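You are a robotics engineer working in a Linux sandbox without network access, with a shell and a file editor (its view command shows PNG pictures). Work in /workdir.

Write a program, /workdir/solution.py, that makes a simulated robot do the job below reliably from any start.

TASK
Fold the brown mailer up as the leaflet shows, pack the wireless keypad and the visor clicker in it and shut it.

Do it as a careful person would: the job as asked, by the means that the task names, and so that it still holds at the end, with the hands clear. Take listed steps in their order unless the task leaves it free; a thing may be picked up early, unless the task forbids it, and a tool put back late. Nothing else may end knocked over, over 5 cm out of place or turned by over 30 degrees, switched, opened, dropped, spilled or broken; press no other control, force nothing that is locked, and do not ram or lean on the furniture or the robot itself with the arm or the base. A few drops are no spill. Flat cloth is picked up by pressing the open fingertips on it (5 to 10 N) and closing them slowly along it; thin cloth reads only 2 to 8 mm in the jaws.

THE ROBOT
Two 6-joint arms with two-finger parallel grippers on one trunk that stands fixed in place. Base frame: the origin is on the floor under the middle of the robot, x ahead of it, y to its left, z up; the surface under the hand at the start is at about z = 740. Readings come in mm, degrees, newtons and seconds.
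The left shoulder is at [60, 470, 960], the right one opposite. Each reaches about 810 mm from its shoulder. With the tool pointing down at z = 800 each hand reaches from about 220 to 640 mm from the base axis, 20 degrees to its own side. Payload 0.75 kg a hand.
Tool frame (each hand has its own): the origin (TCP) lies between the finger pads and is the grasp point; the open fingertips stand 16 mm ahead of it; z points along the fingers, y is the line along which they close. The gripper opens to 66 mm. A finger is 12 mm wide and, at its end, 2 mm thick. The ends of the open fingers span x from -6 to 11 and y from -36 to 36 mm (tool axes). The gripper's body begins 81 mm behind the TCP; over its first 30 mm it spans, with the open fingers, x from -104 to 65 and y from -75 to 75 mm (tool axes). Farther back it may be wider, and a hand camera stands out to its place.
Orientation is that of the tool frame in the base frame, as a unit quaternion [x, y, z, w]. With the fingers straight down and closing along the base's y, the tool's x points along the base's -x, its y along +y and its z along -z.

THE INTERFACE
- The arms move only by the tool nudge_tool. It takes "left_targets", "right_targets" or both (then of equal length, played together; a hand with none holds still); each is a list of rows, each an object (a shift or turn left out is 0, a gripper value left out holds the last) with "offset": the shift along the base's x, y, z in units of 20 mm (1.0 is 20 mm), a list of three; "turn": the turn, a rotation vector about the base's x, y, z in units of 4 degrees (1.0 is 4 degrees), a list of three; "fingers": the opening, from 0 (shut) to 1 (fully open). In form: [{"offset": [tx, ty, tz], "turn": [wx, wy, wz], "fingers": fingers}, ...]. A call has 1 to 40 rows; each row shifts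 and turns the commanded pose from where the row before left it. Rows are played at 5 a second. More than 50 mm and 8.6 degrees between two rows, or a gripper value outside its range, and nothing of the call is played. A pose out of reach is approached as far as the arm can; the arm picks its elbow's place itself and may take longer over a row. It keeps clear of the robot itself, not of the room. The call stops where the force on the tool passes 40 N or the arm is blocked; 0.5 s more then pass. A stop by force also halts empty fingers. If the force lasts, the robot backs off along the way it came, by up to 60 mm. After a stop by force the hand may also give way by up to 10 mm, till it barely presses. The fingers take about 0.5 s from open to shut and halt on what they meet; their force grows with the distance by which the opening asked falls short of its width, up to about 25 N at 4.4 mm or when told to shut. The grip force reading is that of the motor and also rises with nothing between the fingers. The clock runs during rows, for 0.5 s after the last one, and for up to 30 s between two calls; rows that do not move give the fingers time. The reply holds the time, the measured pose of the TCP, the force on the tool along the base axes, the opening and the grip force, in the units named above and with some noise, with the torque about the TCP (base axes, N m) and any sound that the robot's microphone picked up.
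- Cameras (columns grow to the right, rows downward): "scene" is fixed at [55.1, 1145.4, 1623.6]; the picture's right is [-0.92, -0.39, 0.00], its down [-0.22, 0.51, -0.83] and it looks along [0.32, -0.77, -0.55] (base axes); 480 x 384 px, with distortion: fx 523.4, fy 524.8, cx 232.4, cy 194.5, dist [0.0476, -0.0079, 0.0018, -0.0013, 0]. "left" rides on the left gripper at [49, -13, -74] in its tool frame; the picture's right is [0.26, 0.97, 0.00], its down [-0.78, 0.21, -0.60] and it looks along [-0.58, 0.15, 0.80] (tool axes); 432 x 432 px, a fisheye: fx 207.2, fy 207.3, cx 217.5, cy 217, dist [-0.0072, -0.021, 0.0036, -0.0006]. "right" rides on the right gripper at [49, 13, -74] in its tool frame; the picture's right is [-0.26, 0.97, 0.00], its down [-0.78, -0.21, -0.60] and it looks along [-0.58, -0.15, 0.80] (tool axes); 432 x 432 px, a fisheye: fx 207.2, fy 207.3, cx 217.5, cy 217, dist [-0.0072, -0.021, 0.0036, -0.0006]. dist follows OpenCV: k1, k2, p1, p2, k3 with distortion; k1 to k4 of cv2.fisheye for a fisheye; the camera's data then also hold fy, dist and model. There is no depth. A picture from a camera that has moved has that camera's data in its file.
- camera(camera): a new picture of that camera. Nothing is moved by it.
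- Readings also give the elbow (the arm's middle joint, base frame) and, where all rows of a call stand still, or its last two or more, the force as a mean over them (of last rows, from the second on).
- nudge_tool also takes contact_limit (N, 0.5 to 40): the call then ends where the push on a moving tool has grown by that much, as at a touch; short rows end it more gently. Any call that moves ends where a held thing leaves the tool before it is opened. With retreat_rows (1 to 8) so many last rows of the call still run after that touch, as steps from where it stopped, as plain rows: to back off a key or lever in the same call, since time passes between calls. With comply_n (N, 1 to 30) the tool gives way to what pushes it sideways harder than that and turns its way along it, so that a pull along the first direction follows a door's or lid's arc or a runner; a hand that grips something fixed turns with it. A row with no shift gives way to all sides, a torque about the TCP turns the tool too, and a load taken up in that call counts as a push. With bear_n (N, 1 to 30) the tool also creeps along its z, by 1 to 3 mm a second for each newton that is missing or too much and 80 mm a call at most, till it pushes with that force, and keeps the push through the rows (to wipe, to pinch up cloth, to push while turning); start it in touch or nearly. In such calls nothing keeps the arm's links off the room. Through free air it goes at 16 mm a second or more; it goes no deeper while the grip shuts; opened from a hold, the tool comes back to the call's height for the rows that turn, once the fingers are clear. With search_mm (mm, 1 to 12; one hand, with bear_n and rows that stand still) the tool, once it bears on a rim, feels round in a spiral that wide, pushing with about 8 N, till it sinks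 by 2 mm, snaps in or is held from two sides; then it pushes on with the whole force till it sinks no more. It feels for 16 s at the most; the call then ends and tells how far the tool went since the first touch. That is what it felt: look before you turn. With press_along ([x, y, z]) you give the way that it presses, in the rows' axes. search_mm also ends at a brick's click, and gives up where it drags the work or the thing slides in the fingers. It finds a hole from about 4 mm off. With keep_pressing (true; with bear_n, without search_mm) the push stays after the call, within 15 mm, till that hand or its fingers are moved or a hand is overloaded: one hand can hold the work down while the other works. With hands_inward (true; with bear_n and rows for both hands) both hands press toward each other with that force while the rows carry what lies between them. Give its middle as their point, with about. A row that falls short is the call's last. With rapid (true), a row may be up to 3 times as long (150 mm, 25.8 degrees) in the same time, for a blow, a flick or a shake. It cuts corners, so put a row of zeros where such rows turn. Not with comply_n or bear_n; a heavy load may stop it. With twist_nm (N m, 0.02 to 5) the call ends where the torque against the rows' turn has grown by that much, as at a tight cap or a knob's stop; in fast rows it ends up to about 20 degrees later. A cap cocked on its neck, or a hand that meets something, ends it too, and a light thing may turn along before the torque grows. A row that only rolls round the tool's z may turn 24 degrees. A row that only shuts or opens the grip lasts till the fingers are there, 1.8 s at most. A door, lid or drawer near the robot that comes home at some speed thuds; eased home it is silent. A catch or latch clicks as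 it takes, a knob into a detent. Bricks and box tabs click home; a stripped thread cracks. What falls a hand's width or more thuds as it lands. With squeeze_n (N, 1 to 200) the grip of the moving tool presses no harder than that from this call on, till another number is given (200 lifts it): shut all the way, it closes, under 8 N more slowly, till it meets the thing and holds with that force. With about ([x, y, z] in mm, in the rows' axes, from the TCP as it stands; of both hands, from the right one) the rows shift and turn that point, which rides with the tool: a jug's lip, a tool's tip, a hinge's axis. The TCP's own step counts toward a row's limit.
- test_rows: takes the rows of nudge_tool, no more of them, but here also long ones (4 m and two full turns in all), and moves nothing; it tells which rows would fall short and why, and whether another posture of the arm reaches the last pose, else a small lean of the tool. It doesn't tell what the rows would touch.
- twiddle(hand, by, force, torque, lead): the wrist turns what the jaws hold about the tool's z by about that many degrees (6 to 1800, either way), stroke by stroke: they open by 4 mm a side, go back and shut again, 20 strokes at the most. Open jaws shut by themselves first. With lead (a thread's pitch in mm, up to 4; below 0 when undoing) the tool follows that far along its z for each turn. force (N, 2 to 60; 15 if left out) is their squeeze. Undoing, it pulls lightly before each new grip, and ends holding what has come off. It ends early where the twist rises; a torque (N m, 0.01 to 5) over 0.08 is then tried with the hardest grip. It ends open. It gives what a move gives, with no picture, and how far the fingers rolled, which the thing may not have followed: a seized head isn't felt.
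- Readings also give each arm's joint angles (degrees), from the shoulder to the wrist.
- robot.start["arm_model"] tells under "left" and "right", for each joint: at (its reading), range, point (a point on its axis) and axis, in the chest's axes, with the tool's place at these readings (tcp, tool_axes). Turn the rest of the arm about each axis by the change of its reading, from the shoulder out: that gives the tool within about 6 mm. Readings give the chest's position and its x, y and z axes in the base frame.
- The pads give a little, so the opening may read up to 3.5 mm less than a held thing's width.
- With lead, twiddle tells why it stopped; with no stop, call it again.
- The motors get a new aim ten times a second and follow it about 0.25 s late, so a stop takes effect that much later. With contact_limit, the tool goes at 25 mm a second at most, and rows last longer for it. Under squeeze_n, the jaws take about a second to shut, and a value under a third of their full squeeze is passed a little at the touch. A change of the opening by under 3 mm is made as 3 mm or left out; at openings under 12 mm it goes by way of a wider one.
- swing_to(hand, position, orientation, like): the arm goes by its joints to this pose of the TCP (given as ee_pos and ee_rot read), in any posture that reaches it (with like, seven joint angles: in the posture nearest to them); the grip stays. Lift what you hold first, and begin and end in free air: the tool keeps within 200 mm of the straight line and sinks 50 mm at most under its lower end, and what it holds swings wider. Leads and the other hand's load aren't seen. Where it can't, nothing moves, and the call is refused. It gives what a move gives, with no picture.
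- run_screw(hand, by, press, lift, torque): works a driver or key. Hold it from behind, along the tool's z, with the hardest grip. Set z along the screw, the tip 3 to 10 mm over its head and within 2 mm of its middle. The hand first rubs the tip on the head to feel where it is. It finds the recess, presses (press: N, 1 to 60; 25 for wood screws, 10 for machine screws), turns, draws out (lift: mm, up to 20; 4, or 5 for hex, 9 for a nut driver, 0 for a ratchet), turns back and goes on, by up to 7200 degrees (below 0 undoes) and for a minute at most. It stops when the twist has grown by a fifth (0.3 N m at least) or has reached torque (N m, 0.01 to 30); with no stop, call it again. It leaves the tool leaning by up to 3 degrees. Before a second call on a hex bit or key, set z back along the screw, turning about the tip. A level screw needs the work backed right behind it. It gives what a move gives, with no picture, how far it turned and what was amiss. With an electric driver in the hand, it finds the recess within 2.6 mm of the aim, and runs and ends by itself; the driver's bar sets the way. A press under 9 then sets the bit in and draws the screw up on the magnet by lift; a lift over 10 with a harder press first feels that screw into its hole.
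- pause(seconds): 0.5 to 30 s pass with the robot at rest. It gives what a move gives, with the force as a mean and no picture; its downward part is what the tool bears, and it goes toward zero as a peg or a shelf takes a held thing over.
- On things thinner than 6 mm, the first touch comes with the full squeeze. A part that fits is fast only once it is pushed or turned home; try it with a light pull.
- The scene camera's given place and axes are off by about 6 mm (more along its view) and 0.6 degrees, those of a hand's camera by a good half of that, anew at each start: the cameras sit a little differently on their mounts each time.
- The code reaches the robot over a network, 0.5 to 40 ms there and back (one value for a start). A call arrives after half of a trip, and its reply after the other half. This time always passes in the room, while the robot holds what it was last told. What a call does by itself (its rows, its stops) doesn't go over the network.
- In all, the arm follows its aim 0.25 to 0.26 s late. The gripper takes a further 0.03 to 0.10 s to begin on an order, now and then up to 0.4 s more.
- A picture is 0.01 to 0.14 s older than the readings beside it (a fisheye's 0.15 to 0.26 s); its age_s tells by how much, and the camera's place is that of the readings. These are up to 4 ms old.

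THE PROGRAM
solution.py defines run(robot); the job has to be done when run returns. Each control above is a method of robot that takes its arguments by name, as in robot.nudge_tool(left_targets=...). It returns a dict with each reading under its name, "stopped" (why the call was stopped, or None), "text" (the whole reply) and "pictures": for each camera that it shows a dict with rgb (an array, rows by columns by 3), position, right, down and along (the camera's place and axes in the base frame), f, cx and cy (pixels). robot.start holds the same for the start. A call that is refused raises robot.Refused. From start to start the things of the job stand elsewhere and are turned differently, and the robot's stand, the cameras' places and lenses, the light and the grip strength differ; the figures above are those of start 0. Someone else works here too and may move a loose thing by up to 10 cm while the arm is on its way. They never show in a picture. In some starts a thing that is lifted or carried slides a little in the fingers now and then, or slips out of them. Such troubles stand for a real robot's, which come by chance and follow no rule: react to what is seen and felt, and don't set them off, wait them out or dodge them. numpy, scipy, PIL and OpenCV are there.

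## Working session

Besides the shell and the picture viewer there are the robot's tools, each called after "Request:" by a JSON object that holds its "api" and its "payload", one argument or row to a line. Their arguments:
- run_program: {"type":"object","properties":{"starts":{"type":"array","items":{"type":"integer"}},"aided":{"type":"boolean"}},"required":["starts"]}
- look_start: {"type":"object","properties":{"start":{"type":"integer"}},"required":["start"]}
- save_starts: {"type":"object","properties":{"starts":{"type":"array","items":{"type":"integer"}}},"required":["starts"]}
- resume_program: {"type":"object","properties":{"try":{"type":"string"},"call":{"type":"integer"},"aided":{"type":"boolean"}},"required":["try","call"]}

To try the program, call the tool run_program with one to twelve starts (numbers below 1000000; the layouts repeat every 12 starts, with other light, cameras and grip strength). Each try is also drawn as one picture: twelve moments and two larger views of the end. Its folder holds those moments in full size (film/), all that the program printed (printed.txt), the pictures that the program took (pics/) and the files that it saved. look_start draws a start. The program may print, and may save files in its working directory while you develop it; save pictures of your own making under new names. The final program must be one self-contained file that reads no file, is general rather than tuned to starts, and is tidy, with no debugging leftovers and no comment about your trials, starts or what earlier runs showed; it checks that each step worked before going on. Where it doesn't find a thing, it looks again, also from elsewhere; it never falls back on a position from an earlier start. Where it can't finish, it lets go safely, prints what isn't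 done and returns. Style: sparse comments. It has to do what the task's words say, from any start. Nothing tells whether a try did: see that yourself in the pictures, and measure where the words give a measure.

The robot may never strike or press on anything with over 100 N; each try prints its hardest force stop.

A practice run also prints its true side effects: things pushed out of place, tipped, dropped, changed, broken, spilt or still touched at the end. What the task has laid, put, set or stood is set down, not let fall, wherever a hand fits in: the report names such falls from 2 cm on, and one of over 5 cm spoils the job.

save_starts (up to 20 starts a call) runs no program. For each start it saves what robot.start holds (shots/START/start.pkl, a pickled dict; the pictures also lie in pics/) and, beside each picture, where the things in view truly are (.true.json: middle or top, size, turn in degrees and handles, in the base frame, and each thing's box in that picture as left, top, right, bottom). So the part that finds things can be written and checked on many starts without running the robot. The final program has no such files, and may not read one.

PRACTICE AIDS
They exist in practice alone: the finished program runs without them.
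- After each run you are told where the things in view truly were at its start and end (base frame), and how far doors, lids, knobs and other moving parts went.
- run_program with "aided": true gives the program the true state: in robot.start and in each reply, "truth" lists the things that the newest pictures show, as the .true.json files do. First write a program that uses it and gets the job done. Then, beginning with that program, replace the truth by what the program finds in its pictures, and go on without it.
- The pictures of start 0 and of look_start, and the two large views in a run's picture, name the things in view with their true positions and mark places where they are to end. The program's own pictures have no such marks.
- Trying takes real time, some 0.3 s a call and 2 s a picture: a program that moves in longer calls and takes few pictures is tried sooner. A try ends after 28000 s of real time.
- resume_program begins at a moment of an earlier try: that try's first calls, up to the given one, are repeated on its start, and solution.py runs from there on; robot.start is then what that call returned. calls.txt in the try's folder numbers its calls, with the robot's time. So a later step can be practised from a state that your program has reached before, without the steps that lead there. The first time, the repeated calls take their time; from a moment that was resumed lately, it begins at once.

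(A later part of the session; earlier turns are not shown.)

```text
truly, at the end (base frame, mm): brown mailer middle [388.0, 18.0, 741.0], turned -95.0 degrees; wireless keypad middle [547.0, -286.0, 749.0], turned 0.0 degrees; brown mailer inside top [392.0, 17.0, 743.0], turned -95.0 degrees; visor clicker middle [461.0, 292.0, 748.0], turned -120.0 degrees; brown mailer front wall middle [328.0, 23.0, 771.0], turned to 82.5 degrees (shut 90.0, open 0.0); brown mailer left front ear middle [360.0, 108.0, 774.0], turned to 84.8 degrees (shut 90.0, open 0.0); brown mailer back wall middle [458.0, 12.0, 769.0], turned to 63.5 degrees (shut 90.0, open 0.0); brown mailer left back ear middle [443.0, 101.0, 779.0], turned to 83.1 degrees (shut 90.0, open 0.0); brown mailer left outer wall middle [398.0, 136.0, 741.0], turned to 0.0 degrees (shut 90.0, open 0.0); brown mailer right front ear middle [344.0, -68.0, 774.0], turned to 80.1 degrees (shut 90.0, open 0.0); brown mailer left wall top middle [401.0, 170.0, 742.0], turned to 0.7 degrees (shut 90.0, open 0.0); brown mailer right back ear middle [427.0, -73.0, 779.0], turned to 85.7 degrees (shut 90.0, open 0.0); brown mailer right outer wall middle [378.0, -101.0, 746.0], turned to 8.1 degrees (shut 90.0, open 0.0); brown mailer lid middle [496.0, 8.0, 845.0], turned to -0.5 degrees (shut 90.0, open 0.0); brown mailer left inner wall middle [404.0, 203.0, 742.0], turned to -0.1 degrees (shut 90.0, open 0.0); brown mailer left lid wing middle [505.0, 107.0, 846.0], turned to 0.1 degrees (shut 90.0, open 0.0)
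truly, parts that move: brown mailer left back ear turns from 90 (shut) to 0 (open) degrees: 0 at the start, -0.1 to 141.1 on the way, 83.1 at the end; brown mailer left lid wing turns from 90 (shut) to 0 (open) degrees: 0 at the start, 0 to 0.1 on the way, 0.1 at the end; brown mailer left outer wall turns from 90 (shut) to 0 (open) degrees: -0 at the start, -0.1 to 0.2 on the way, 0 at the end; brown mailer left wall top turns from 90 (shut) to 0 (open) degrees: 0 at the start, 0 to 0.8 on the way, 0.7 at the end; brown mailer left inner wall turns from 90 (shut) to 0 (open) degrees: 0 at the start, -0.1 to 0 on the way, -0.1 at the end; brown mailer right inner wall turns from 90 (shut) to 0 (open) degrees: 0 at the start, 0 to 10.9 on the way, 1.7 at the end; brown mailer back wall turns from 90 (shut) to 0 (open) degrees: -0 at the start, -0 to 133.6 on the way, 63.5 at the end; brown mailer right wall top turns from 90 (shut) to 0 (open) degrees: 0 at the start, 0 to 14.2 on the way, 3.8 at the end
FAILED step 6 roll the right side wall in at call 826 t 1273

start 132: the program ran to its end; ended at 1746 s after 1038 calls; force stops 0; side effects: none; picture: runs/088_start132/film.png
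truly, at the start (base frame, mm): brown mailer middle [348.0, 23.0, 741.0], turned -118.0 degrees; wireless keypad middle [548.0, -341.0, 749.0], turned 74.0 degrees; brown mailer inside top [352.0, 21.0, 743.0], turned -118.0 degrees; visor clicker middle [425.0, 338.0, 748.0], turned -137.0 degrees; brown mailer left front ear middle [324.0, 161.0, 741.0], turned to -0.0 degrees (shut 90.0, open 0.0); brown mailer left wall top middle [420.0, 158.0, 741.0], turned to 0.0 degrees (shut 90.0, open 0.0); brown mailer left inner wall middle [435.0, 188.0, 741.0], turned to 0.0 degrees (shut 90.0, open 0.0); brown mailer left outer wall middle [404.0, 128.0, 741.0], turned to -0.0 degrees (shut 90.0, open 0.0); brown mailer right back ear middle [372.0, -114.0, 741.0], turned to 0.0 degrees (shut 90.0, open 0.0); brown mailer right wall top middle [276.0, -112.0, 741.0], turned to 0.0 degrees (shut 90.0, open 0.0); brown mailer right outer wall middle [292.0, -82.0, 741.0], turned to -0.0 degrees (shut 90.0, open 0.0); brown mailer right inner wall middle [261.0, -141.0, 741.0], turned to 0.0 degrees (shut 90.0, open 0.0); brown mailer left back ear middle [475.0, 80.0, 741.0], turned to 0.0 degrees (shut 90.0, open 0.0); brown mailer right lid wing middle [454.0, -146.0, 741.0], turned to 0.0 degrees (shut 90.0, open 0.0); brown mailer front wall middle [272.0, 64.0, 741.0], turned to 0.0 degrees (shut 90.0, open 0.0); brown mailer right front ear middle [221.0, -34.0, 741.0], turned to -0.0 degrees (shut 90.0, open 0.0)
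truly, at the end (base frame, mm): brown mailer right wall top middle [382.0, -62.0, 802.0], turned to 92.9 degrees (shut 90.0, open 0.0); brown mailer left wall top middle [381.0, 109.0, 802.0], turned to 93.5 degrees (shut 90.0, open 0.0); brown mailer right outer wall middle [382.0, -65.0, 772.0], turned to 89.6 degrees (shut 90.0, open 0.0); brown mailer left outer wall middle [381.0, 112.0, 772.0], turned to 89.6 degrees (shut 90.0, open 0.0); brown mailer right lid wing middle [382.0, -54.0, 778.0], turned to 89.0 degrees (shut 90.0, open 0.0); brown mailer left lid wing middle [381.0, 101.0, 778.0], turned to 89.0 degrees (shut 90.0, open 0.0); brown mailer right inner wall middle [382.0, -58.0, 772.0], turned to 86.5 degrees (shut 90.0, open 0.0); brown mailer left inner wall middle [381.0, 105.0, 772.0], turned to 85.8 degrees (shut 90.0, open 0.0); brown mailer lid middle [382.0, 24.0, 800.0], turned to 91.2 degrees (shut 90.0, open 0.0); brown mailer front wall middle [324.0, 23.0, 772.0], turned to 89.2 degrees (shut 90.0, open 0.0); mailer leaflet middle [654.0, 365.0, 873.0], turned -90.0 degrees
truly, parts that move: brown mailer left front ear turns from 90 (shut) to 0 (open) degrees: -0 at the start, -75.9 to 142.5 on the way, 89.5 at the end; brown mailer left wall top turns from 90 (shut) to 0 (open) degrees: 0 at the start, 0 to 99.6 on the way, 93.5 at the end; brown mailer left inner wall turns from 90 (shut) to 0 (open) degrees: 0 at the start, -0.1 to 111.3 on the way, 85.8 at the end; brown mailer left outer wall turns from 90 (shut) to 0 (open) degrees: -0 at the start, -0.1 to 90.4 on the way, 89.6 at the end; brown mailer right back ear turns from 90 (shut) to 0 (open) degrees: 0 at the start, -0.2 to 146.2 on the way, 89.5 at the end; brown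 mailer right wall top turns from 90 (shut) to 0 (open) degrees: 0 at the start, -0.6 to 98.4 on the way, 92.9 at the end; brown mailer right outer wall turns from 90 (shut) to 0 (open) degrees: -0 at the start, -0.2 to 90.5 on the way, 89.6 at the end; brown mailer right inner wall turns from 90 (shut) to 0 (open) degrees: 0 at the start, -0.1 to 110.5 on the way, 86.5 at the end
done, t 1746 cpu 92 stops 2 retries 0

start 143: the program ran to its end; ended at 1136 s after 521 calls; force stops 0; side effects: none; picture: runs/088_start143/film.png
truly, at the start (base frame, mm): brown mailer middle [240.0, 119.0, 741.0], turned -88.0 degrees; wireless keypad middle [450.0, -162.0, 749.0], turned 43.0 degrees; brown mailer inside top [244.0, 120.0, 743.0], turned -88.0 degrees; visor clicker middle [347.0, 335.0, 748.0], turned 41.0 degrees; brown mailer right back ear middle [330.0, 13.0, 741.0], turned to 0.0 degrees (shut 90.0, open 0.0); mailer leaflet middle [554.0, 415.0, 873.0], turned -90.0 degrees; brown mailer right lid wing middle [417.0, 27.0, 742.0], turned to 0.0 degrees (shut 90.0, open 0.0); brown mailer right wall top middle [246.0, -33.0, 742.0], turned to -0.0 degrees (shut 90.0, open 0.0); brown mailer right outer wall middle [245.0, 0.0, 742.0], turned to 0.0 degrees (shut 90.0, open 0.0); brown mailer right inner wall middle [247.0, -67.0, 742.0], turned to 0.0 degrees (shut 90.0, open 0.0); brown mailer back wall middle [327.0, 123.0, 741.0], turned to 0.0 degrees (shut 90.0, open 0.0); brown mailer left inner wall middle [233.0, 305.0, 742.0], turned to 0.0 degrees (shut 90.0, open 0.0); brown mailer lid middle [412.0, 126.0, 742.0], turned to 0.0 degrees (shut 90.0, open 0.0); brown mailer left back ear middle [321.0, 232.0, 742.0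], turned to 0.0 degrees (shut 90.0, open 0.0); brown mailer left wall top middle [234.0, 272.0, 742.0], turned to -0.0 degrees (shut 90.0, open 0.0); brown mailer left lid wing middle [409.0, 225.0, 742.0], turned to 0.0 degrees (shut 90.0, open 0.0)
truly, at the end (base frame, mm): brown mailer middle [240.0, 119.0, 741.0], turned -88.0 degrees; wireless keypad middle [450.0, -162.0, 749.0], turned 43.0 degrees; brown mailer inside top [244.0, 120.0, 743.0], turned -88.0 degrees; visor clicker middle [347.0, 335.0, 748.0], turned 41.0 degrees; brown mailer left inner wall middle [233.0, 305.0, 742.0], turned to 0.0 degrees (shut 90.0, open 0.0); brown mailer left wall top middle [234.0, 272.0, 742.0], turned to -0.0 degrees (shut 90.0, open 0.0); brown mailer left outer wall middle [235.0, 238.0, 742.0], turned to 0.0 degrees (shut 90.0, open 0.0); brown mailer left back ear middle [321.0, 232.0, 742.0], turned to 0.0 degrees (shut 90.0, open 0.0); brown mailer right inner wall middle [247.0, -67.0, 742.0], turned to 0.0 degrees (shut 90.0, open 0.0); brown mailer right wall top middle [246.0, -33.0, 742.0], turned to -0.0 degrees (shut 90.0, open 0.0); brown mailer right back ear middle [330.0, 13.0, 741.0], turned to 0.0 degrees (shut 90.0, open 0.0); brown mailer right lid wing middle [417.0, 27.0, 742.0], turned to 0.0 degrees (shut 90.0, open 0.0); brown mailer left lid wing middle [409.0, 225.0, 742.0], turned to 0.0 degrees (shut 90.0, open 0.0); mailer leaflet middle [554.0, 415.0, 873.0], turned -90.0 degrees; brown mailer right outer wall middle [245.0, 0.0, 742.0], turned to 0.0 degrees (shut 90.0, open 0.0)
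truly, parts that move: brown mailer right back ear turns from 90 (shut) to 0 (open) degrees: 0 at the start, 0 to 0 on the way, 0 at the end; brown mailer right lid wing turns from 90 (shut) to 0 (open) degrees: 0 at the start, 0 to 0 on the way, 0 at the end; brown mailer right wall top turns from 90 (shut) to 0 (open) degrees: -0 at the start, -0 to -0 on the way, -0 at the end; brown mailer right outer wall turns from 90 (shut) to 0 (open) degrees: 0 at the start, 0 to 0 on the way, 0 at the end; brown mailer right inner wall turns from 90 (shut) to 0 (open) degrees: 0 at the start, 0 to 0 on the way, 0 at the end; brown mailer back wall turns from 90 (shut) to 0 (open) degrees: 0 at the start, 0 to 0 on the way, 0 at the end; brown mailer left inner wall turns from 90 (shut) to 0 (open) degrees: 0 at the start, 0 to 0 on the way, 0 at the end; brown mailer lid turns from 90 (shut) to 0 (open) degrees: 0 at the start, 0 to 0 on the way, 0 at the end
FAILED step 1 bring the mailer within reach at call 521 t 1136

start 266: the program ran to its end; ended at 1844 s after 1119 calls; force stops 0; side effects: none; picture: runs/088_start266/film.png
truly, at the start (base frame, mm): brown mailer middle [429.0, -14.0, 741.0], turned -140.0 degrees; wireless keypad middle [366.0, -286.0, 749.0], turned -157.0 degrees; brown mailer inside top [431.0, -17.0, 743.0], turned -140.0 degrees; visor clicker middle [714.0, 194.0, 748.0], turned -56.0 degrees; brown mailer right inner wall middle [286.0, -133.0, 741.0], turned to 0.0 degrees (shut 90.0, open 0.0); brown mailer right wall top middle [311.0, -112.0, 741.0], turned to 0.0 degrees (shut 90.0, open 0.0); brown mailer right outer wall middle [337.0, -90.0, 741.0], turned to -0.0 degrees (shut 90.0, open 0.0);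 brown mailer right back ear middle [399.0, -150.0, 741.0], turned to 0.0 degrees (shut 90.0, open 0.0); brown mailer right front ear middle [289.0, -19.0, 741.0], turned to -0.0 degrees (shut 90.0, open 0.0); brown mailer right lid wing middle [463.0, -211.0, 741.0], turned to 0.0 degrees (shut 90.0, open 0.0); brown mailer back wall middle [485.0, -81.0, 741.0], turned to -0.0 degrees (shut 90.0, open 0.0); brown mailer front wall middle [373.0, 53.0, 741.0], turned to 0.0 degrees (shut 90.0, open 0.0); brown mailer lid middle [539.0, -146.0, 741.0], turned to -0.0 degrees (shut 90.0, open 0.0); brown mailer tuck flap middle [592.0, -209.0, 741.0], turned to -0.0 degrees (shut 90.0, open 0.0); brown mailer left back ear middle [568.0, -9.0, 741.0], turned to 0.0 degrees (shut 90.0, open 0.0); brown mailer left outer wall middle [520.0, 62.0, 741.0], turned to -0.0 degrees (shut 90.0, open 0.0)
truly, at the end (base frame, mm): brown mailer left wall top middle [396.0, 45.0, 802.0], turned to 92.9 degrees (shut 90.0, open 0.0); brown mailer right wall top middle [392.0, -125.0, 802.0], turned to 92.5 degrees (shut 90.0, open 0.0); brown mailer left outer wall middle [396.0, 49.0, 772.0], turned to 89.6 degrees (shut 90.0, open 0.0); brown mailer right outer wall middle [392.0, -129.0, 772.0], turned to 89.6 degrees (shut 90.0, open 0.0); brown mailer left lid wing middle [396.0, 37.0, 778.0], turned to 89.0 degrees (shut 90.0, open 0.0); brown mailer left inner wall middle [396.0, 41.0, 772.0], turned to 86.4 degrees (shut 90.0, open 0.0); brown mailer right lid wing middle [393.0, -117.0, 778.0], turned to 89.0 degrees (shut 90.0, open 0.0); brown mailer right inner wall middle [392.0, -121.0, 772.0], turned to 86.8 degrees (shut 90.0, open 0.0); brown mailer lid middle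 [394.0, -40.0, 800.0], turned to 91.2 degrees (shut 90.0, open 0.0); brown mailer front wall middle [337.0, -39.0, 772.0], turned to 89.2 degrees (shut 90.0, open 0.0); brown mailer back wall middle [450.0, -41.0, 772.0], turned to 91.2 degrees (shut 90.0, open 0.0)
truly, parts that move: brown mailer right inner wall turns from 90 (shut) to 0 (open) degrees: 0 at the start, -0.1 to 102.7 on the way, 86.8 at the end; brown mailer right wall top turns from 90 (shut) to 0 (open) degrees: 0 at the start, 0 to 97.7 on the way, 92.5 at the end; brown mailer right outer wall turns from 90 (shut) to 0 (open) degrees: -0 at the start, -0.1 to 90.4 on the way, 89.6 at the end; brown mailer right back ear turns from 90 (shut) to 0 (open) degrees: 0 at the start, 0 to 144 on the way, 89.5 at the end; brown mailer right front ear turns from 90 (shut) to 0 (open) degrees: -0 at the start, -74.4 to 150.4 on the way, 89.5 at the end; brown mailer right lid wing turns from 90 (shut) to 0 (open) degrees: 0 at the start, -6.8 to 142.5 on the way, 89 at the end; brown mailer back wall turns from 90 (shut) to 0 (open) degrees: -0 at the start, -0 to 134.2 on the way, 91.2 at the end; brown mailer front wall turns from 90 (shut) to 0 (open) degrees: 0 at the start, 0 to 159.8 on the way, 89.2 at the end
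done, t 1844 cpu 102 stops 4 retries 0
```

```bash
cd /workdir; cat dev/harness.py; for s in 143 223; do echo == $s; cut -c1-220 runs/088_start$s/log.txt | tail -45; done
```

```text
# ---- dev harness
import os, pickle, threading, time, sys, builtins, traceback
np.set_printoptions(precision=1, suppress=True, linewidth=200)
ODDS = 30
LOG = None
def print(*a, loud=False, **k):
    if LOG is None or loud: builtins.print(*a, **k)
    if LOG is not None: builtins.print(*a, file=LOG, flush=True, **k)
class Spy:
    """wraps the robot: watchdog, call count, truth, picture log"""
    def __init__(s, robot):
        s.r = robot; s.start = robot.start; s.Refused = robot.Refused; s.n = 0; s.truth = {}; s.t = time.time(); s.log = []; s.last = robot.start; s.odd = 0
        s.note(robot.start)
        def dog():
            while True:
                time.sleep(5)
                if time.time() - s.t > 400: builtins.print('WATCHDOG', flush=True); os._exit(3)
        threading.Thread(target=dog, daemon=True).start()
    def note(s, r):
        for t in r.get('truth', []) or []: s.truth[t['name'].replace('brown mailer ', '')] = dict(t, call=s.n)
    def __getattr__(s, name):
        def f(**kw):
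            try: r = getattr(s.r, name)(**kw)
            except s.Refused as e: print(f'  [{s.n}] REFUSED', str(e)[:200]); raise
            s.n += 1; s.t = time.time(); s.note(r); assert s.n < 6000
            if name != 'camera' and name != 'test_rows':
                s.last = r
                with open('forces.txt', 'a') as g: g.write(f"{s.n} {r['time']:.0f} {name[:5]} {''.join(h[0] for h in HANDS if h + '_targets' in kw)} " + ' | '.join(f"{np.array(r[h + '_ee_pos'])} F {np.array(r[h + '_ft_force'])} {norm(r[h + '_ft_force']):.0f} w {r[h + '_grip_width']}" for h in HANDS) + ' ' + '>'.join(f.name for f in traceback.extract_stack()[-6:-1]) + '\n')
                odd = [l for l in r['text'].split('\n') if l.split(':')[0].replace(' ', '_') not in KNOWN and 'joints allow' not in l and 'stops so far' not in l]
                if odd: print(f'  [{s.n}] ODD', '; '.join(odd)[:170]); s.odd += bool(r['stopped']); assert s.odd < ODDS, 'too odd'
            return r
        return f
    def M(s):
        m = s.truth['brown mailer']; return on_table(*m['centre'][:2], m['yaw'])
    def angles(s, since=-99):
        return {SHORT(k): t['now'] for k, t in s.truth.items() if 'now' in t and t['call'] > since}
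    def brief(s):
        if 'brown mailer' not in s.truth: return ''
        m = s.truth['brown mailer']
        now = {'box': f"{m['centre'][0]:.0f},{m['centre'][1]:.0f},{m['yaw']:.0f}", **{ABBR(SHORT(k)): round(t['now']) for k, t in sorted(s.truth.items()) if 'now' in t}}
        old = s.__dict__.get('shown', {}); s.shown = now
        return (f"TILT {m['tilt']} " if m.get('tilt') else '') + ' '.join(f'{k}={v}' for k, v in now.items() if v != old.get(k, 0))
def SHORT(k): return k.replace(' wall top', ' top').replace(' wall', '').replace('lid wing', 'wing').replace(' flap', '')
def ABBR(k): return k.replace('left ', 'L').replace('right ', 'R').replace('front ear', 'fe').replace('back ear', 'be')
KNOWN = {'time', 'chest_position', 'chest_axes', 'head_pan,_tilt'} | {h + '_' + k for h in HANDS for k in ('ee_pos', 'ee_rot', 'ft_force', 'moment', 'grip_width', 'finger_force', 'joint_angles', 'elbow', 'mean_force')}
def state(W, h, tip=TIP):
    a = W.hands[h]; Mi = inv(W.frame)
    return f"{h[0]} tip {at(Mi @ a.T, tip)} aim {at(Mi @ a.target, tip)} F {Mi[:3,:3] @ a.force} w {a.width}"
def caller(depth=2): return sys._getframe(depth).f_code.co_name
class Dev(Job):
    G = None; TRUE = False
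    def keep(self, V, tag, **kw):
        R = self.hands.robot; aided = 'brown mailer' in R.truth
        if self.G is None and aided: self.G = self.M @ inv(R.M())
        rec = dict(tag=tag, n=R.n, views=[(v.camera, v.n, v.T) for v in V], M=self.M, angles=dict(self.angles), worker=self.worker, true=R.angles(V[0].n - 1), stale=R.angles(), trueM=self.G @ R.M() if aided else None,
                   arms={h: (self.hands[h].q, self.hands[h].width, self.hands[h].error) for h in HANDS}, items={k: R.truth[k] for k in ('wireless keypad', 'visor clicker') if k in R.truth}, G=self.G, **kw)
        with open('sees.pkl', 'ab') as f: pickle.dump(rec, f)
        return rec
    def views(self, *a):
        V = super().views(*a); self.seen = V
        return V
    def failed(self, e):
        print('   ^ at', self.hands.robot.n, [f.name for f in traceback.extract_tb(e.__traceback__)][1:])
        self.fails = getattr(self, 'fails', 0) + 1; assert self.fails < 14, 'too many failures'
        self.snap('failed', ('left', 'right', 'scene'))
    def snap(self, tag, cams=None):
        H = self.hands; V = [H.look(c) for c in cams or (self.worker, 'scene')]
        for v in V:
            if v.camera == 'scene' and self.scene is not None: v.T = self.scene
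        self.keep(V, tag, free=()); print(f'[{H.robot.n}] {tag}:', H.robot.brief(), '|', state(self, self.worker)); mark(self)
    def see(self, *free, **kw):
        R = self.hands.robot; before = self.M, dict(self.angles); err = None
        try: super().see(*free, **kw)
        except Trouble as e:
            if 'to be seen' not in str(e): raise
            err = e
        now = self.M, self.angles; self.M, self.angles = before
        rec = self.keep(self.seen, caller(), free=[self.named(n) for n in free], kw=kw, got=now, share=self.share, contents=dict(self.contents), obstacles={k: v[1] for k, v in self.obstacles.items()}); self.M, self.angles = now
        off = {k: a for k, a in rec['true'].items() if abs(self.angles.get(k, 0) - a) > (13 if k.split()[-1] in ('top', 'inner', 'ear') else 5)}
        D = np.eye(4) if rec['trueM'] is None else inv(rec['trueM']) @ self.M
        print(f'[{R.n}] {caller()}:', R.brief(), '| saw', ' '.join(f'{ABBR(self.named(n))}={self.angle(n):.0f}' for n in free), f'{self.share:.2f}',
              'OFF ' + ' '.join(f'{ABBR(k)}={self.angles.get(k, 0):.0f}/{a:.0f}' for k, a in off.items()) if off else '', f'FIT {D[:2,3]} {heading(D[:,0]):.1f}' if norm(D[:2,3]) > 3.5 or abs(heading(D[:,0])) > 1.7 else '')
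        if rec['trueM'] is not None:
            assert R.truth['brown mailer'].get('tilt', 0) < 40, 'box tipped'
            bad = {k: a for k, a in off.items() if abs(self.angles.get(k, 0) - a) > 22}
            if self.TRUE and (bad or err or norm(D[:2, 3]) > 9): print('  CORRECTED'); self.angles.update(rec['true']); self.M = rec['trueM']; err = None
        mark(self)
        if err: raise err
    def see_blank(self):
        super().see_blank(); R = self.hands.robot
        if 'brown mailer' in R.truth: self.G = self.M @ inv(R.M())
def mark(W, name=None):
    R = W.hands.robot; n = R.n + W.base; os.makedirs('m', exist_ok=True)
    d = {k: v for k, v in W.__dict__.items() if k not in ('hands', 'obstacles', 'seen', 'base')}
    pickle.dump(dict(arms={h: {k: v for k, v in W.hands[h].__dict__.items() if k != 'load'} for h in HANDS}, n=n, world=d, obstacles={k: v[1] for k, v in W.obstacles.items()}, truth=R.truth, clicks=W.hands.clicks, gains=W.hands.gains), open(f'm/{n}.pkl', 'wb'))
    if name: print(f'MARK {name} call {n} t {R.last["time"]:.0f} cpu {time.process_time():.0f}')
_look = Hands.look
def look(self, camera):
    v = _look(self, camera); v.n = self.robot.n; return v
Hands.look = look
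def begin(robot, path=None, quiet=True, cls=None):
    global LOG
    if quiet: LOG = open('log.txt', 'w')
    R = Spy(robot); H = Hands(R); W = (cls or Dev)(H); W.base = 0
    import re; W.start = int((re.findall(r'start(\d+)', os.getcwd()) or [-1])[-1]); print(os.getcwd())
    if path:
        C = pickle.load(open(path, 'rb')); W.base = C['n']; W.__dict__.update(C['world']); H.clicks = C['clicks']
        for h in HANDS: H[h].__dict__.update(C['arms'][h]); H[h].lag = np.clip(H[h].lag, LAG - 1.2, LAG + 1.2)
        W.obstacles = {k: (BLOCKS.get(k, ROUND_LEAFLET), T) for k, T in C['obstacles'].items()}
        from PIL import Image; import glob
        d = os.path.dirname(os.path.dirname(path))
        for c in ('left', 'right', 'scene'):
            fs = sorted((int(os.path.basename(f).split('_')[0]), f) for f in glob.glob(f'{d}/pics/*_{c}.png') if '/000_' not in f)
            if 'gains' in C: H.gains = C['gains']
            elif fs: H.gains[c] = white_balance(dict(rgb=np.array(Image.open(fs[0][1]).convert('RGB'))))
        R.truth = {k: dict(t, call=-9) for k, t in C['truth'].items()}; R.n = W.base; W.base = 0
    return R, H, W
def play(W, first=0, last=99):
    R = W.hands.robot
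    for k, step in enumerate(W.steps()):
        if first <= k <= last:
            try: ok = W.attempt(*step)
            except Exception as e:
                print(traceback.format_exc()[-900:]); print(f'CRASH {e!r} in', [f.name for f in traceback.extract_tb(e.__traceback__)][1:], loud=True); ok = False
            if not ok: print(f'FAILED step {k} {step[0]} at call {R.n + W.base} t {R.last["time"]:.0f}', loud=True); return False
            mark(W, str(k))
    print(f'done, t {R.last["time"]:.0f} cpu {time.process_time():.0f} stops {R.odd} retries {getattr(W, "fails", 0)}', loud=True); return True
def inbox(W, name):
    R = W.hands.robot; t = R.truth[{'clicker': 'visor clicker', 'keypad': 'wireless keypad'}[name]]
    return at(inv(R.M()), t['centre']), round(wrap(t['yaw'] - R.truth['brown mailer']['yaw'])), t.get('tilt'), t['call']
== 143
  [420] ODD left hand out of reach, approached as far as the arm can: row 18 (row 18: the arm would meet the robot's body; short by 9.0 mm and 2.0 degrees)
Trying to bring the mailer within reach: a hand is blocked
   ^ at 420 ['make_room', 'clear', 'whereabouts', 'look_at', 'look_from', 'travel', 'run', 'send', 'play', 'lose_track']
[423] failed:  | r tip [426.3 159.6 245.6] aim [426.3 159.6 245.6] F [ 2.5 -5.1 -1.3] w 66.1
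spot [374. -34.] -89.0
blank [242.8 118.4] -88.0 scene 138 0.55
item clicker [351.1 331.9  41.2] 0.96
item keypad [145.2  37.4 -91.3] 0.28
item keypad [213.8  39.8   2.9] 0.31
item keypad [ 171.7  100.1 -112.1] 0.33
item keypad [ 366.1  322.1 -218.8] 0.31
item keypad [ 486.2  154.8 -178.5] 0.42
item keypad [209.  -99.1   2. ] 0.35
item keypad [219.2 177.9   2.7] 0.33
item keypad [ 395.6 -114.   -47.4] 0.35
item keypad [481.3 299.    0.2] 0.44
item keypad [144.8 -88.8 -89.1] 0.28
item keypad [328.6 371.  128.8] 0.31
item keypad [ 614.9  150.5 -175.6] 0.36
item keypad [ 212.  -247.9    1.8] 0.34
  [469] ODD left hand out of reach, approached as far as the arm can: row 18 (row 18: the arm would meet the robot's body; short by 10.0 mm and 3.0 degrees)
Trying to bring the mailer within reach: a hand is blocked
   ^ at 469 ['make_room', 'clear', 'whereabouts', 'look_at', 'look_from', 'travel', 'run', 'send', 'play', 'lose_track']
[472] failed:  | r tip [425.7 161.3 246.5] aim [425.7 161.3 246.5] F [-0.4 -4.5 -0.9] w 66.1
spot [374. -34.] -89.0
blank [242.9 118.5] -88.0 scene 138 0.55
item clicker [351.2 332.   40.8] 0.96
item keypad [145.4  22.9 -88.6] 0.27
item keypad [213.1  51.7   2.7] 0.36
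item keypad [ 329.   -91.  -201.1] 0.39
item keypad [ 315.1  224.9 -174.9] 0.41
item keypad [ 488.6  154.5 -180.8] 0.43
item keypad [207.6 -82.7   1.6] 0.34
item keypad [ 23.7 139.1 -53.9] 0.34
item keypad [ 395.8 -113.4  312.2] 0.35
item keypad [481.5 298.8   0.4] 0.44
item keypad [145.1 -76.9 -91.7] 0.28
item keypad [328.3 370.7 128.4] 0.32
item keypad [ 613.   150.6 -177.8] 0.36
item keypad [ 211.8 -231.8 -181.9] 0.34
  [518] ODD left hand out of reach, approached as far as the arm can: row 18 (row 18: the arm would meet the robot's body; short by 9.0 mm and 2.0 degrees)
Trying to bring the mailer within reach: a hand is blocked
   ^ at 518 ['make_room', 'clear', 'whereabouts', 'look_at', 'look_from', 'travel', 'run', 'send', 'play', 'lose_track']
[521] failed:  | r tip [426.3 161.1 248.3] aim [426.3 161.1 248.3] F [ 1.5 -5.2 -2.3] w 66.1
FAILED step 1 bring the mailer within reach at call 521 t 1136
== 223
[600] ear: front=82 Rfe=80 | saw Rbe=85 Rfe=75 front=92 0.70 OFF front=92/82 
MARK 5 call 600 t 988 cpu 80
  hook z 0.8 in 0.4 up -12.3 3.6
[614] hooked: box=396,12,-93 Rinner=11 Router=29 Rtop=14 | r tip [147.6  -3.4  82.8] aim [149.7  -0.   84.2] F [ 0.8  0.2 -5.9] w 65.9
[619] lift: Rinner=2 Router=7 Rtop=4 | saw Router=9 Rtop=-2 Rinner=-3 0.72  
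Trying to roll the right side wall in: the right hand has no room
   ^ at 619 ['side_wall', 'raise_side', 'curl_stance', 'choose']
[622] failed:  | r tip [313.5  38.5 249.3] aim [313.1  38.8 248.2] F [ 0.  -0.1 -3.8] w 65.9
[628] recover:  | saw Router=10 Rtop=-3 Rinner=-3 back=61 0.74 OFF lid=5/-0 
[636] recover:  | saw Router=7 Rtop=-3 Rinner=7 back=62 0.84  
[648] hold_middle:  | saw  0.74 OFF lid=5/-0 
Trying to roll the right side wall in: the right hand has no room
   ^ at 648 ['side_wall', 'raise_side', 'curl_stance', 'choose']
[651] failed:  | r tip [315.2  36.5 246.1] aim [312.8  38.4 248.2] F [-2.7  3.  -0.8] w 65.9
[657] recover:  | saw Router=11 Rtop=-3 Rinner=-0 back=61 0.75 OFF lid=5/-0 
[665] recover:  | saw Router=7 Rtop=1 Rinner=3 back=62 0.83  
[678] hold_middle: box=397,11,-93 | saw  0.76  
Trying to roll the right side wall in: the right hand has no room
   ^ at 678 ['side_wall', 'raise_side', 'curl_stance', 'choose']
[681] failed:  | r tip [313.6  34.3 245.7] aim [311.8  37.2 248.2] F [-2.9  3.5  0. ] w 65.9
[687] recover:  | saw Router=9 Rtop=-3 Rinner=4 back=60 0.74 OFF lid=6/-0 
[695] recover:  | saw Router=7 Rtop=-0 Rinner=5 back=62 0.84  
slide [-125.    0.    3.] [125.   0.   3.] (0, 0)
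  slid [array([-2.4,  2.6, -0.2]), array([-2.4,  0.7,  0.1])]
[730] move_to: box=388,18,-95 Ltop=1 Router=5 | saw  0.81  
[742] hold_middle: back=64 | saw  0.74  
  hook z 0.7 in -4.3 up -17.3 3.6
[757] hooked: Rinner=10 Router=31 Rtop=13 | r tip [143.4  -3.2  79.8] aim [146.   -0.   81.2] F [ 1.5 -0.1 -5.4] w 65.9
[762] lift: Rinner=2 Router=8 Rtop=4 | saw Router=10 Rtop=-3 Rinner=1 0.76  
Trying to roll the right side wall in: the right hand has no room
   ^ at 762 ['side_wall', 'raise_side', 'curl_stance', 'choose']
[765] failed:  | r tip [318.7  53.4 248. ] aim [316.7  55.  248.2] F [-0.4 -0.1 -3.8] w 65.9
[771] recover:  | saw Router=8 Rtop=-3 Rinner=5 back=61 0.76 OFF lid=5/-0 
[779] recover:  | saw Router=9 Rtop=-2 Rinner=6 back=62 0.82  
[793] hold_middle:  | saw  0.74 OFF lid=5/-0 
Trying to roll the right side wall in: the right hand has no room
   ^ at 793 ['side_wall', 'raise_side', 'curl_stance', 'choose']
[796] failed:  | r tip [320.8  51.7 248.3] aim [317.   55.6 248.2] F [-1.6  3.  -0.1] w 65.9
[802] recover:  | saw Router=9 Rtop=-3 Rinner=5 back=61 0.74 OFF lid=5/-0 
[810] recover:  | saw Router=8 Rtop=-2 Rinner=9 back=61 0.81  
[823] hold_middle:  | saw  0.76  
Trying to roll the right side wall in: the right hand has no room
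   ^ at 823 ['side_wall', 'raise_side', 'curl_stance', 'choose']
[826] failed:  | r tip [319.1  52.1 245.7] aim [316.7  55.1 248.2] F [-2.7  4.  -0.5] w 65.9
FAILED step 6 roll the right side wall in at call 826 t 1273
```

```bash
cd /workdir; for s in 210 247 218; do echo == $s; cut -c1-200 runs/088_start$s/log.txt | tail -48; done
```

```text
== 210
MARK 13 call 1011 t 1672 cpu 88
[1018] shut: box=326,-11,-90 | saw lid=0 tuck=64 0.76  
   trace 1 [-0.3 -0.1  2.3] [-1.9  1.7  1.4]
[1061] check_wings: box=321,-10,-91 back=91 lid=40 tuck=120 | saw lid=43 tuck=113 0.71 OFF tuck=113/120 
[1069] shut: box=323,-10,-91 lid=69 tuck=114 | l tip [-26.6 -31.1  78.8] aim [-25.3 -31.3  78.8] F [-1.5 -0.5  4.6] w 41.3
[1078] handed: box=322,-9,-92 Lwing=89 lid=75 Rwing=89 tuck=101 | l tip [-24.2 -46.5  82.3] aim [-25.3 -47.   83.1] F [ 8.5 -4.1  2.9] w 66.0
   trace 2 [ 3.5 -1.5 -6.4] [-1.4  0.1 -7.6]
   trace 3 [  3.5  -2.7 -12.1] [ -2.5   0.2 -11.7]
[1088] pressed: box=322,-13,-92 back=90 lid=84 tuck=95 | l tip [-28.7 -46.8  72.6] aim [-25.3 -49.5  60.4] F [ 9.2 -2.4 27.3] w 65.5
Trying to shut the lid: the lid does not go down
   ^ at 1088 ['shut', 'close']
[1091] failed:  | l tip [-28.7 -46.8  72.6] aim [-25.3 -49.5  60.4] F [ 9.2 -2.4 27.3] w 65.5
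[1100] recover: box=322,-15,-92 | saw lid=84 tuck=116 0.81 OFF tuck=116/95 
[1109] recover:  | saw lid=85 tuck=88 0.78 OFF tuck=88/95 
[1112] shut:  | saw lid=85 tuck=88 0.77 OFF tuck=88/95 
  choose left (0, 0) -2.8
Trying to shut the lid: the left hand is held back
   ^ at 1126 ['shut', 'close', 'trace']
[1129] failed: box=323,-24,-92 Rtop=92 | l tip [-33.  -17.1  71.2] aim [-24.6 -24.9  44.3] F [ 8.8 -4.6 36.6] w 66.0
[1138] recover: box=323,-25,-92 | saw lid=84 tuck=81 0.76 OFF tuck=81/95 
[1147] recover: Linner=87 | saw lid=85 tuck=87 0.79 OFF tuck=87/95 
[1150] shut:  | saw lid=85 tuck=88 0.78 OFF tuck=88/95 
  choose left (-7, 0) -2.4
Trying to shut the lid: the left hand is held back
   ^ at 1166 ['shut', 'close', 'trace']
[1169] failed: box=323,-30,-92 back=89 lid=85 tuck=94 | l tip [-30.2 -19.1  71. ] aim [-24.9 -24.9  44.4] F [18.1 -8.3 30.7] w 65.5
[1178] recover: box=323,-31,-92 back=90 lid=84 tuck=95 | saw lid=84 tuck=81 0.77 OFF tuck=81/95 
[1187] recover:  | saw lid=85 tuck=88 0.79 OFF tuck=88/95 
[1190] shut:  | saw lid=85 tuck=88 0.78 OFF tuck=88/95 
  choose left (0, 0) -2.7
Trying to shut the lid: the left hand is held back
   ^ at 1204 ['shut', 'close', 'trace']
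[1207] failed: box=324,-41,-92 back=89 lid=85 tuck=94 | l tip [-31.  -19.1  71.4] aim [-24.6 -25.   44.2] F [16.7 -6.7 33.8] w 65.5
[1216] recover: back=90 lid=84 tuck=95 | saw lid=84 tuck=81 0.79 OFF tuck=81/95 
[1225] recover:  | saw lid=85 tuck=88 0.78 OFF tuck=88/95 
[1228] shut:  | saw lid=85 tuck=88 0.77 OFF tuck=88/95 
  choose left (0, 0) -2.7
Trying to shut the lid: the left hand is held back
   ^ at 1239 ['shut', 'close', 'trace']
[1242] failed: box=324,-48,-92 back=89 lid=85 tuck=94 | l tip [-30.1 -19.4  71.2] aim [-24.6 -24.9  44.7] F [15.5 -8.1 30.8] w 65.5
[1251] recover: box=324,-47,-92 back=90 lid=84 tuck=95 | saw lid=84 tuck=81 0.77 OFF tuck=81/95 
[1260] recover:  | saw lid=85 tuck=88 0.79 OFF tuck=88/95 
[1263] shut:  | saw lid=85 tuck=88 0.78 OFF tuck=88/95 
  choose left (0, 0) -2.7
Trying to shut the lid: the left hand is held back
   ^ at 1275 ['shut', 'close', 'trace']
[1278] failed: box=325,-57,-93 back=89 lid=85 tuck=94 | l tip [-29.6 -17.9  71.3] aim [-24.6 -25.   44.1] F [17.2 -7.6 30.7] w 65.5
FAILED step 14 shut the lid at call 1278 t 2043
== 247
Trying to pack the keypad: the keypad is not to be seen
   ^ at 1342 ['pack', 'put_in', 'whereabouts']
[1345] failed:  | r tip [226.6 -46.1 217.5] aim [225.5 -42.1 212. ] F [-0.5  0.8 -0.5] w 66.1
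[1351] recover:  | saw  0.68  
[1358] recover:  | saw  0.69  
[1362] see_inside:  | saw  0.67  
item keypad [261.3  34.5   0. ] 0.43
[1367] see_inside:  | saw  0.65  
item keypad [358.5 -12.2  -0.8] 0.71
[1372] see_inside:  | saw  0.68  
item keypad [358.9 -12.1  -0.8] 0.7
[1377] see_inside:  | saw  0.69  
item keypad [358.9 -12.   -0.8] 0.7
item keypad [ 644.6 -273.    20.6] 0.36
item keypad [ 335.9 -290.   149.6] 0.24
item keypad [ 599.9 -492.4   71.4] 0.39
item keypad [ 629.4 -227.7  201.2] 0.41
item keypad [ 813.7 -259.4 -160.5] 0.37
item keypad [ 312.8 -463.7    0.3] 0.33
item keypad [ 364.1 -114.7  272.2] 0.32
item keypad [ 703.7 -494.4   71.9] 0.4
item keypad [ 842.9 -151.9 -152.3] 0.34
item keypad [ 206.3 -389.  -180.4] 0.41
item keypad [652.9 -92.4 176. ] 0.0
item keypad [ 304.4 -464.7   -1. ] 0.29
item keypad [149.8 -26.5  92.4] 0.28
item keypad [291.2 -24.4 -15. ] 0.4
item keypad [ 792.7  -94.1 -166.1] 0.39
item keypad [361.9  -9.7  -0.6] 0.66
item keypad [612.9 212.  -88.4] 0.27
item keypad [315.8 104.6  -0.5] 0.29
item keypad [609.4 228.8  88.8] 0.32
item keypad [326.8 100.6  -0.1] 0.32
item keypad [584.5 243.    0.2] 0.45
item keypad [439.1 101.4 215. ] 0.35
item keypad [586.2 240.7  -0.2] 0.44
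item keypad [256.1 110.1  60.8] 0.3
item keypad [ 616.   335.  -113.7] 0.38
item keypad [401.2 393.  171.9] 0.29
item keypad [614.1 321.4 157.1] 0.42
item keypad [ 383.8  329.1 -186.5] 0.37
item keypad [618.9 519.8  66.1] 0.36
item keypad [384.3 599.7 273.1] 0.43
item keypad [ 388.1  613.6 -179.2] 0.33
Trying to pack the keypad: the keypad is not to be seen
   ^ at 1442 ['pack', 'put_in', 'whereabouts']
[1445] failed:  | r tip [225.9 -47.6 219.2] aim [225.5 -42.1 212. ] F [-0.6  0.9 -0.7] w 66.1
FAILED step 10 pack the keypad at call 1445 t 2568
== 218
item clicker [ 670.  -268.4  166.5] 0.37
item clicker [ 534.4 -285.9   73.6] 0.46
item clicker [ 313.4 -271.   151. ] 0.65
item clicker [ 296.1 -276.5  242.7] 0.57
item clicker [ 602.9 -648.9  148.5] 0.47
item clicker [ 345.2 -538.9  -41. ] 0.44
Trying to pack the clicker: the clicker is not to be seen
   ^ at 1247 ['pack', 'put_in', 'whereabouts']
[1250] failed:  | l tip [228.8 -42.7 216.3] aim [225.5 -42.1 212. ] F [-0.3  0.6 -0.4] w 66.0
[1256] recover:  | saw  0.67  
[1263] recover:  | saw  0.67  
[1267] see_inside:  | saw  0.65  
item clicker [ 487.9 -117.6  108.1] 0.52
[1273] see_inside:  | saw  0.63  
item clicker [452.9 -86.9 267.1] 0.4
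[1278] see_inside:  | saw  0.64  
item clicker [ 293.3 -111.4  213.6] 0.44
[1283] see_inside:  | saw  0.65  
item clicker [ 459.6 -131.2  275.7] 0.42
item clicker [637.9 335.7  44.6] 0.42
item clicker [725.4 268.   48.9] 0.46
item clicker [856.4 203.7  63.7] 0.36
item clicker [ 472.3  206.7 -138.3] 0.46
item clicker [864.8  93.8 109.6] 0.43
item clicker [719.5 -67.1 227.3] 0.43
item clicker [365.   31.9  -0.4] 0.47
item clicker [809.3  17.4 -28.2] 0.52
item clicker [ 316.9 -101.4  190.1] 0.44
item clicker [715.9 -58.3 240. ] 0.46
item clicker [ 401.5  -88.2 -178. ] 0.53
item clicker [ 745.4 -117.6  -46.9] 0.55
item clicker [ 404.8 -105.1  270.5] 0.43
item clicker [ 755.  -391.6  130.5] 0.48
item clicker [ 572.9 -112.6  226.7] 0.47
item clicker [ 843.5 -171.8  299.4] 0.43
item clicker [ 354.6 -229.   191.1] 0.42
item clicker [ 313.5 -270.5  150.4] 0.65
item clicker [ 284.7 -295.7  243.5] 0.59
item clicker [ 752.8 -373.4   63.5] 0.41
item clicker [ 534.5 -285.2   73.4] 0.46
item clicker [ 313.6 -270.6  150.5] 0.65
item clicker [ 296.6 -276.4  245.6] 0.55
item clicker [ 591.6 -671.2  -36.8] 0.47
item clicker [ 344.6 -538.3  -43. ] 0.45
Trying to pack the clicker: the clicker is not to be seen
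   ^ at 1336 ['pack', 'put_in', 'whereabouts']
[1339] failed:  | l tip [227.9 -42.3 218.2] aim [225.5 -42.1 212. ] F [-0.8  1.1 -0.5] w 66.0
FAILED step 9 pack the clicker at call 1339 t 2247
```

```bash
cd /workdir; echo == 143; cut -c1-200 runs/088_start143/log.txt | head -50; echo == 218; grep -n -A28 "MARK 8" runs/088_start218/log.txt | cut -c1-200; echo == 247;  grep -A24 "MARK 9" runs/088_start247/log.txt | cut -c1-200
```

```text
== 143
/workdir/runs/088_start143
calibrated [241.1 118.4 -87.9] 0.44 26
calibrated [240.  118.6 -88. ] 0.31 26
Trying to find the things: the flat mailer is not to be seen
   ^ at 154 ['survey']
[157] failed: box=240,119,-88 | r tip [724.7 156.7 326.1] aim [727.2 158.2 328.4] F [ 1.6  4.5 -0.9] w 66.1
calibrated [242.5 118.1 -88. ] 0.41 26
item clicker [350.8 332.1  40.4] 0.95
item keypad [508.2 304.9 -99.8] 0.37
MARK 0 call 231 t 474 cpu 51
spot [374. -34.] -89.0
blank [242.9 118.8] -88.0 scene 139 0.55
item clicker [351.2 332.4  41.1] 0.96
item keypad [324.1  15.3  93.3] 0.27
item keypad [212.4  37.4   2.6] 0.36
item keypad [ 328.1  -90.3 -204.5] 0.39
item keypad [ 354.2  328.2 -139. ] 0.28
item keypad [ 490.   154.3 -181.2] 0.43
item keypad [210.4 -97.4   1.7] 0.34
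item keypad [  9.5 127.8 127.1] 0.36
item keypad [ 395.5 -114.1  -47.4] 0.35
item keypad [481.5 299.    0.3] 0.44
item keypad [144.7 -74.8 -93.4] 0.27
item keypad [328.5 370.9 128.2] 0.31
item keypad [ 612.   150.2 -176.9] 0.36
item keypad [ 208.6 -219.   178.3] 0.34
  [273] ODD left hand out of reach, approached as far as the arm can: row 18 (row 18: the arm would meet the robot's body; short by 11.0 mm and 3.0 degrees)
Trying to bring the mailer within reach: a hand is blocked
   ^ at 273 ['make_room', 'clear', 'whereabouts', 'look_at', 'look_from', 'travel', 'run', 'send', 'play', 'lose_track']
[276] failed:  | r tip [427.  161.1 246.8] aim [427.  161.1 246.8] F [ 1.5 -2.7 -0.9] w 66.1
spot [374. -34.] -89.0
blank [242.8 118.4] -88.0 scene 138 0.56
item clicker [350.9 332.   41. ] 0.97
item keypad [200.6 -22.9 -38. ] 0.38
item keypad [ 487.9  154.5 -180.2] 0.41
item keypad [-28.9 -23.2 138.8] 0.35
item keypad [ 336.3  -93.4 -190.3] 0.36
item keypad [308.6 374.3 232.5] 0.21
item keypad [ 395.3 -114.1  -47. ] 0.35
item keypad [481.4 299.1   0.1] 0.44
item keypad [206.9 -97.2   2. ] 0.34
item keypad [ -0.2 121.6 127.2] 0.36
item keypad [144.1 -76.5 -93.4] 0.28
item keypad [328.3 371.2 128. ] 0.31
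item keypad [ 614.7  151.1 -175.4] 0.37
item keypad [ 209.1 -223.1  178.2] 0.34
  [322] ODD left hand out of reach, approached as far as the arm can: row 18 (row 18: the arm would meet the robot's body; short by 7.0 mm and 2.0 degrees)
Trying to bring the mailer within reach: a hand is blocked
   ^ at 322 ['make_room', 'clear', 'whereabouts', 'look_at', 'look_from', 'travel', 'run', 'send', 'play', 'lose_track']
[325] failed:  | r tip [425.6 163.1 246.6] aim [425.6 163.1 246.6] F [ 2.3 -5.7 -1.5] w 66.1
== 218
85:MARK 8 call 781 t 1324 cpu 70
86-draw clicker [-84.9  84.9   0. ] (30, 0, 0)
87-item clicker [703.2 199.2 -57.6] 0.9
88-[801] drawn:  | l tip [309.1 212.4  16.1] aim [311.1 214.5  15.6] F [-4.8 11.1  3.8] w 0.0
89-item clicker [621.1 281.5 -57. ] 0.91
90-item clicker [602.5 305.  -56.7] 0.94
91-item clicker [603.2 305.  -57.1] 0.95
92-  [835] ODD heard: thud
93-item clicker [730.5 264.7 276. ] 0.21
94-item clicker [632.8 330.5  43.6] 0.42
95-item clicker [727.8 263.2  49.3] 0.45
96-item clicker [883.7 182.6  59.6] 0.38
97-item clicker [ 465.1  199.1 -130.5] 0.46
98-item clicker [874.7  94.8 109.3] 0.38
99-item clicker [719.  -66.2 224.1] 0.44
100-item clicker [359.6  32.1   0.8] 0.48
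101-item clicker [756.1 -87.1 142.8] 0.55
102-item clicker [311.2 -76.5 196.5] 0.39
103-item clicker [ 719.7 -245.2  -12.2] 0.43
104-item clicker [ 400.6  -88.1 -177.6] 0.56
105-item clicker [ 743.  -115.7  -44.6] 0.55
106-item clicker [ 414.7 -106.6   83.1] 0.44
107-item clicker [ 735.  -411.6  339.6] 0.48
108-item clicker [ 541.3 -136.7  224.7] 0.48
109-item clicker [ 801.2 -142.1  -19.8] 0.36
110-item clicker [ 358.4 -228.8  181.6] 0.46
111-item clicker [ 313.7 -270.5  150.6] 0.65
112-item clicker [ 285.4 -295.4  241.9] 0.58
113-item clicker [ 741.2 -366.8   72.2] 0.39
== 247
MARK 9 call 892 t 1472 cpu 85
item keypad [ 544.8 -308.3  149.6] 0.95
[913] put_in:  | saw  0.65  
[925] see_inside:  | saw  0.72  
item keypad [359.8 -10.3  -0.8] 0.68
[930] see_inside:  | saw  0.67  
item keypad [358.6 -12.   -0.7] 0.71
[935] see_inside:  | saw  0.67  
item keypad [358.7 -12.3  -0.8] 0.7
[940] see_inside:  | saw  0.68 OFF tuck=5/0 
item keypad [358.5 -12.1  -0.8] 0.72
Trying to pack the keypad: the keypad is not in the box
   ^ at 941 ['pack']
[944] failed:  | r tip [-17.4 -11.7 120.1] aim [-18.8 -10.  120. ] F [ 5.9 -2.9 -0.8] w 66.1
[950] recover:  | saw  0.66  
[958] recover:  | saw  0.70  
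[962] see_inside:  | saw  0.68  
item keypad [350.5  65.  265.6] 0.31
[967] see_inside:  | saw  0.66  
item keypad [358.7 -12.3  -0.8] 0.72
[972] see_inside:  | saw  0.66  
item keypad [358.9 -12.3  -0.9] 0.7
[977] see_inside:  | saw  0.68  
item keypad [358.6 -12.   -0.9] 0.71
item keypad [ 650.8 -275.7   12.8] 0.28
```

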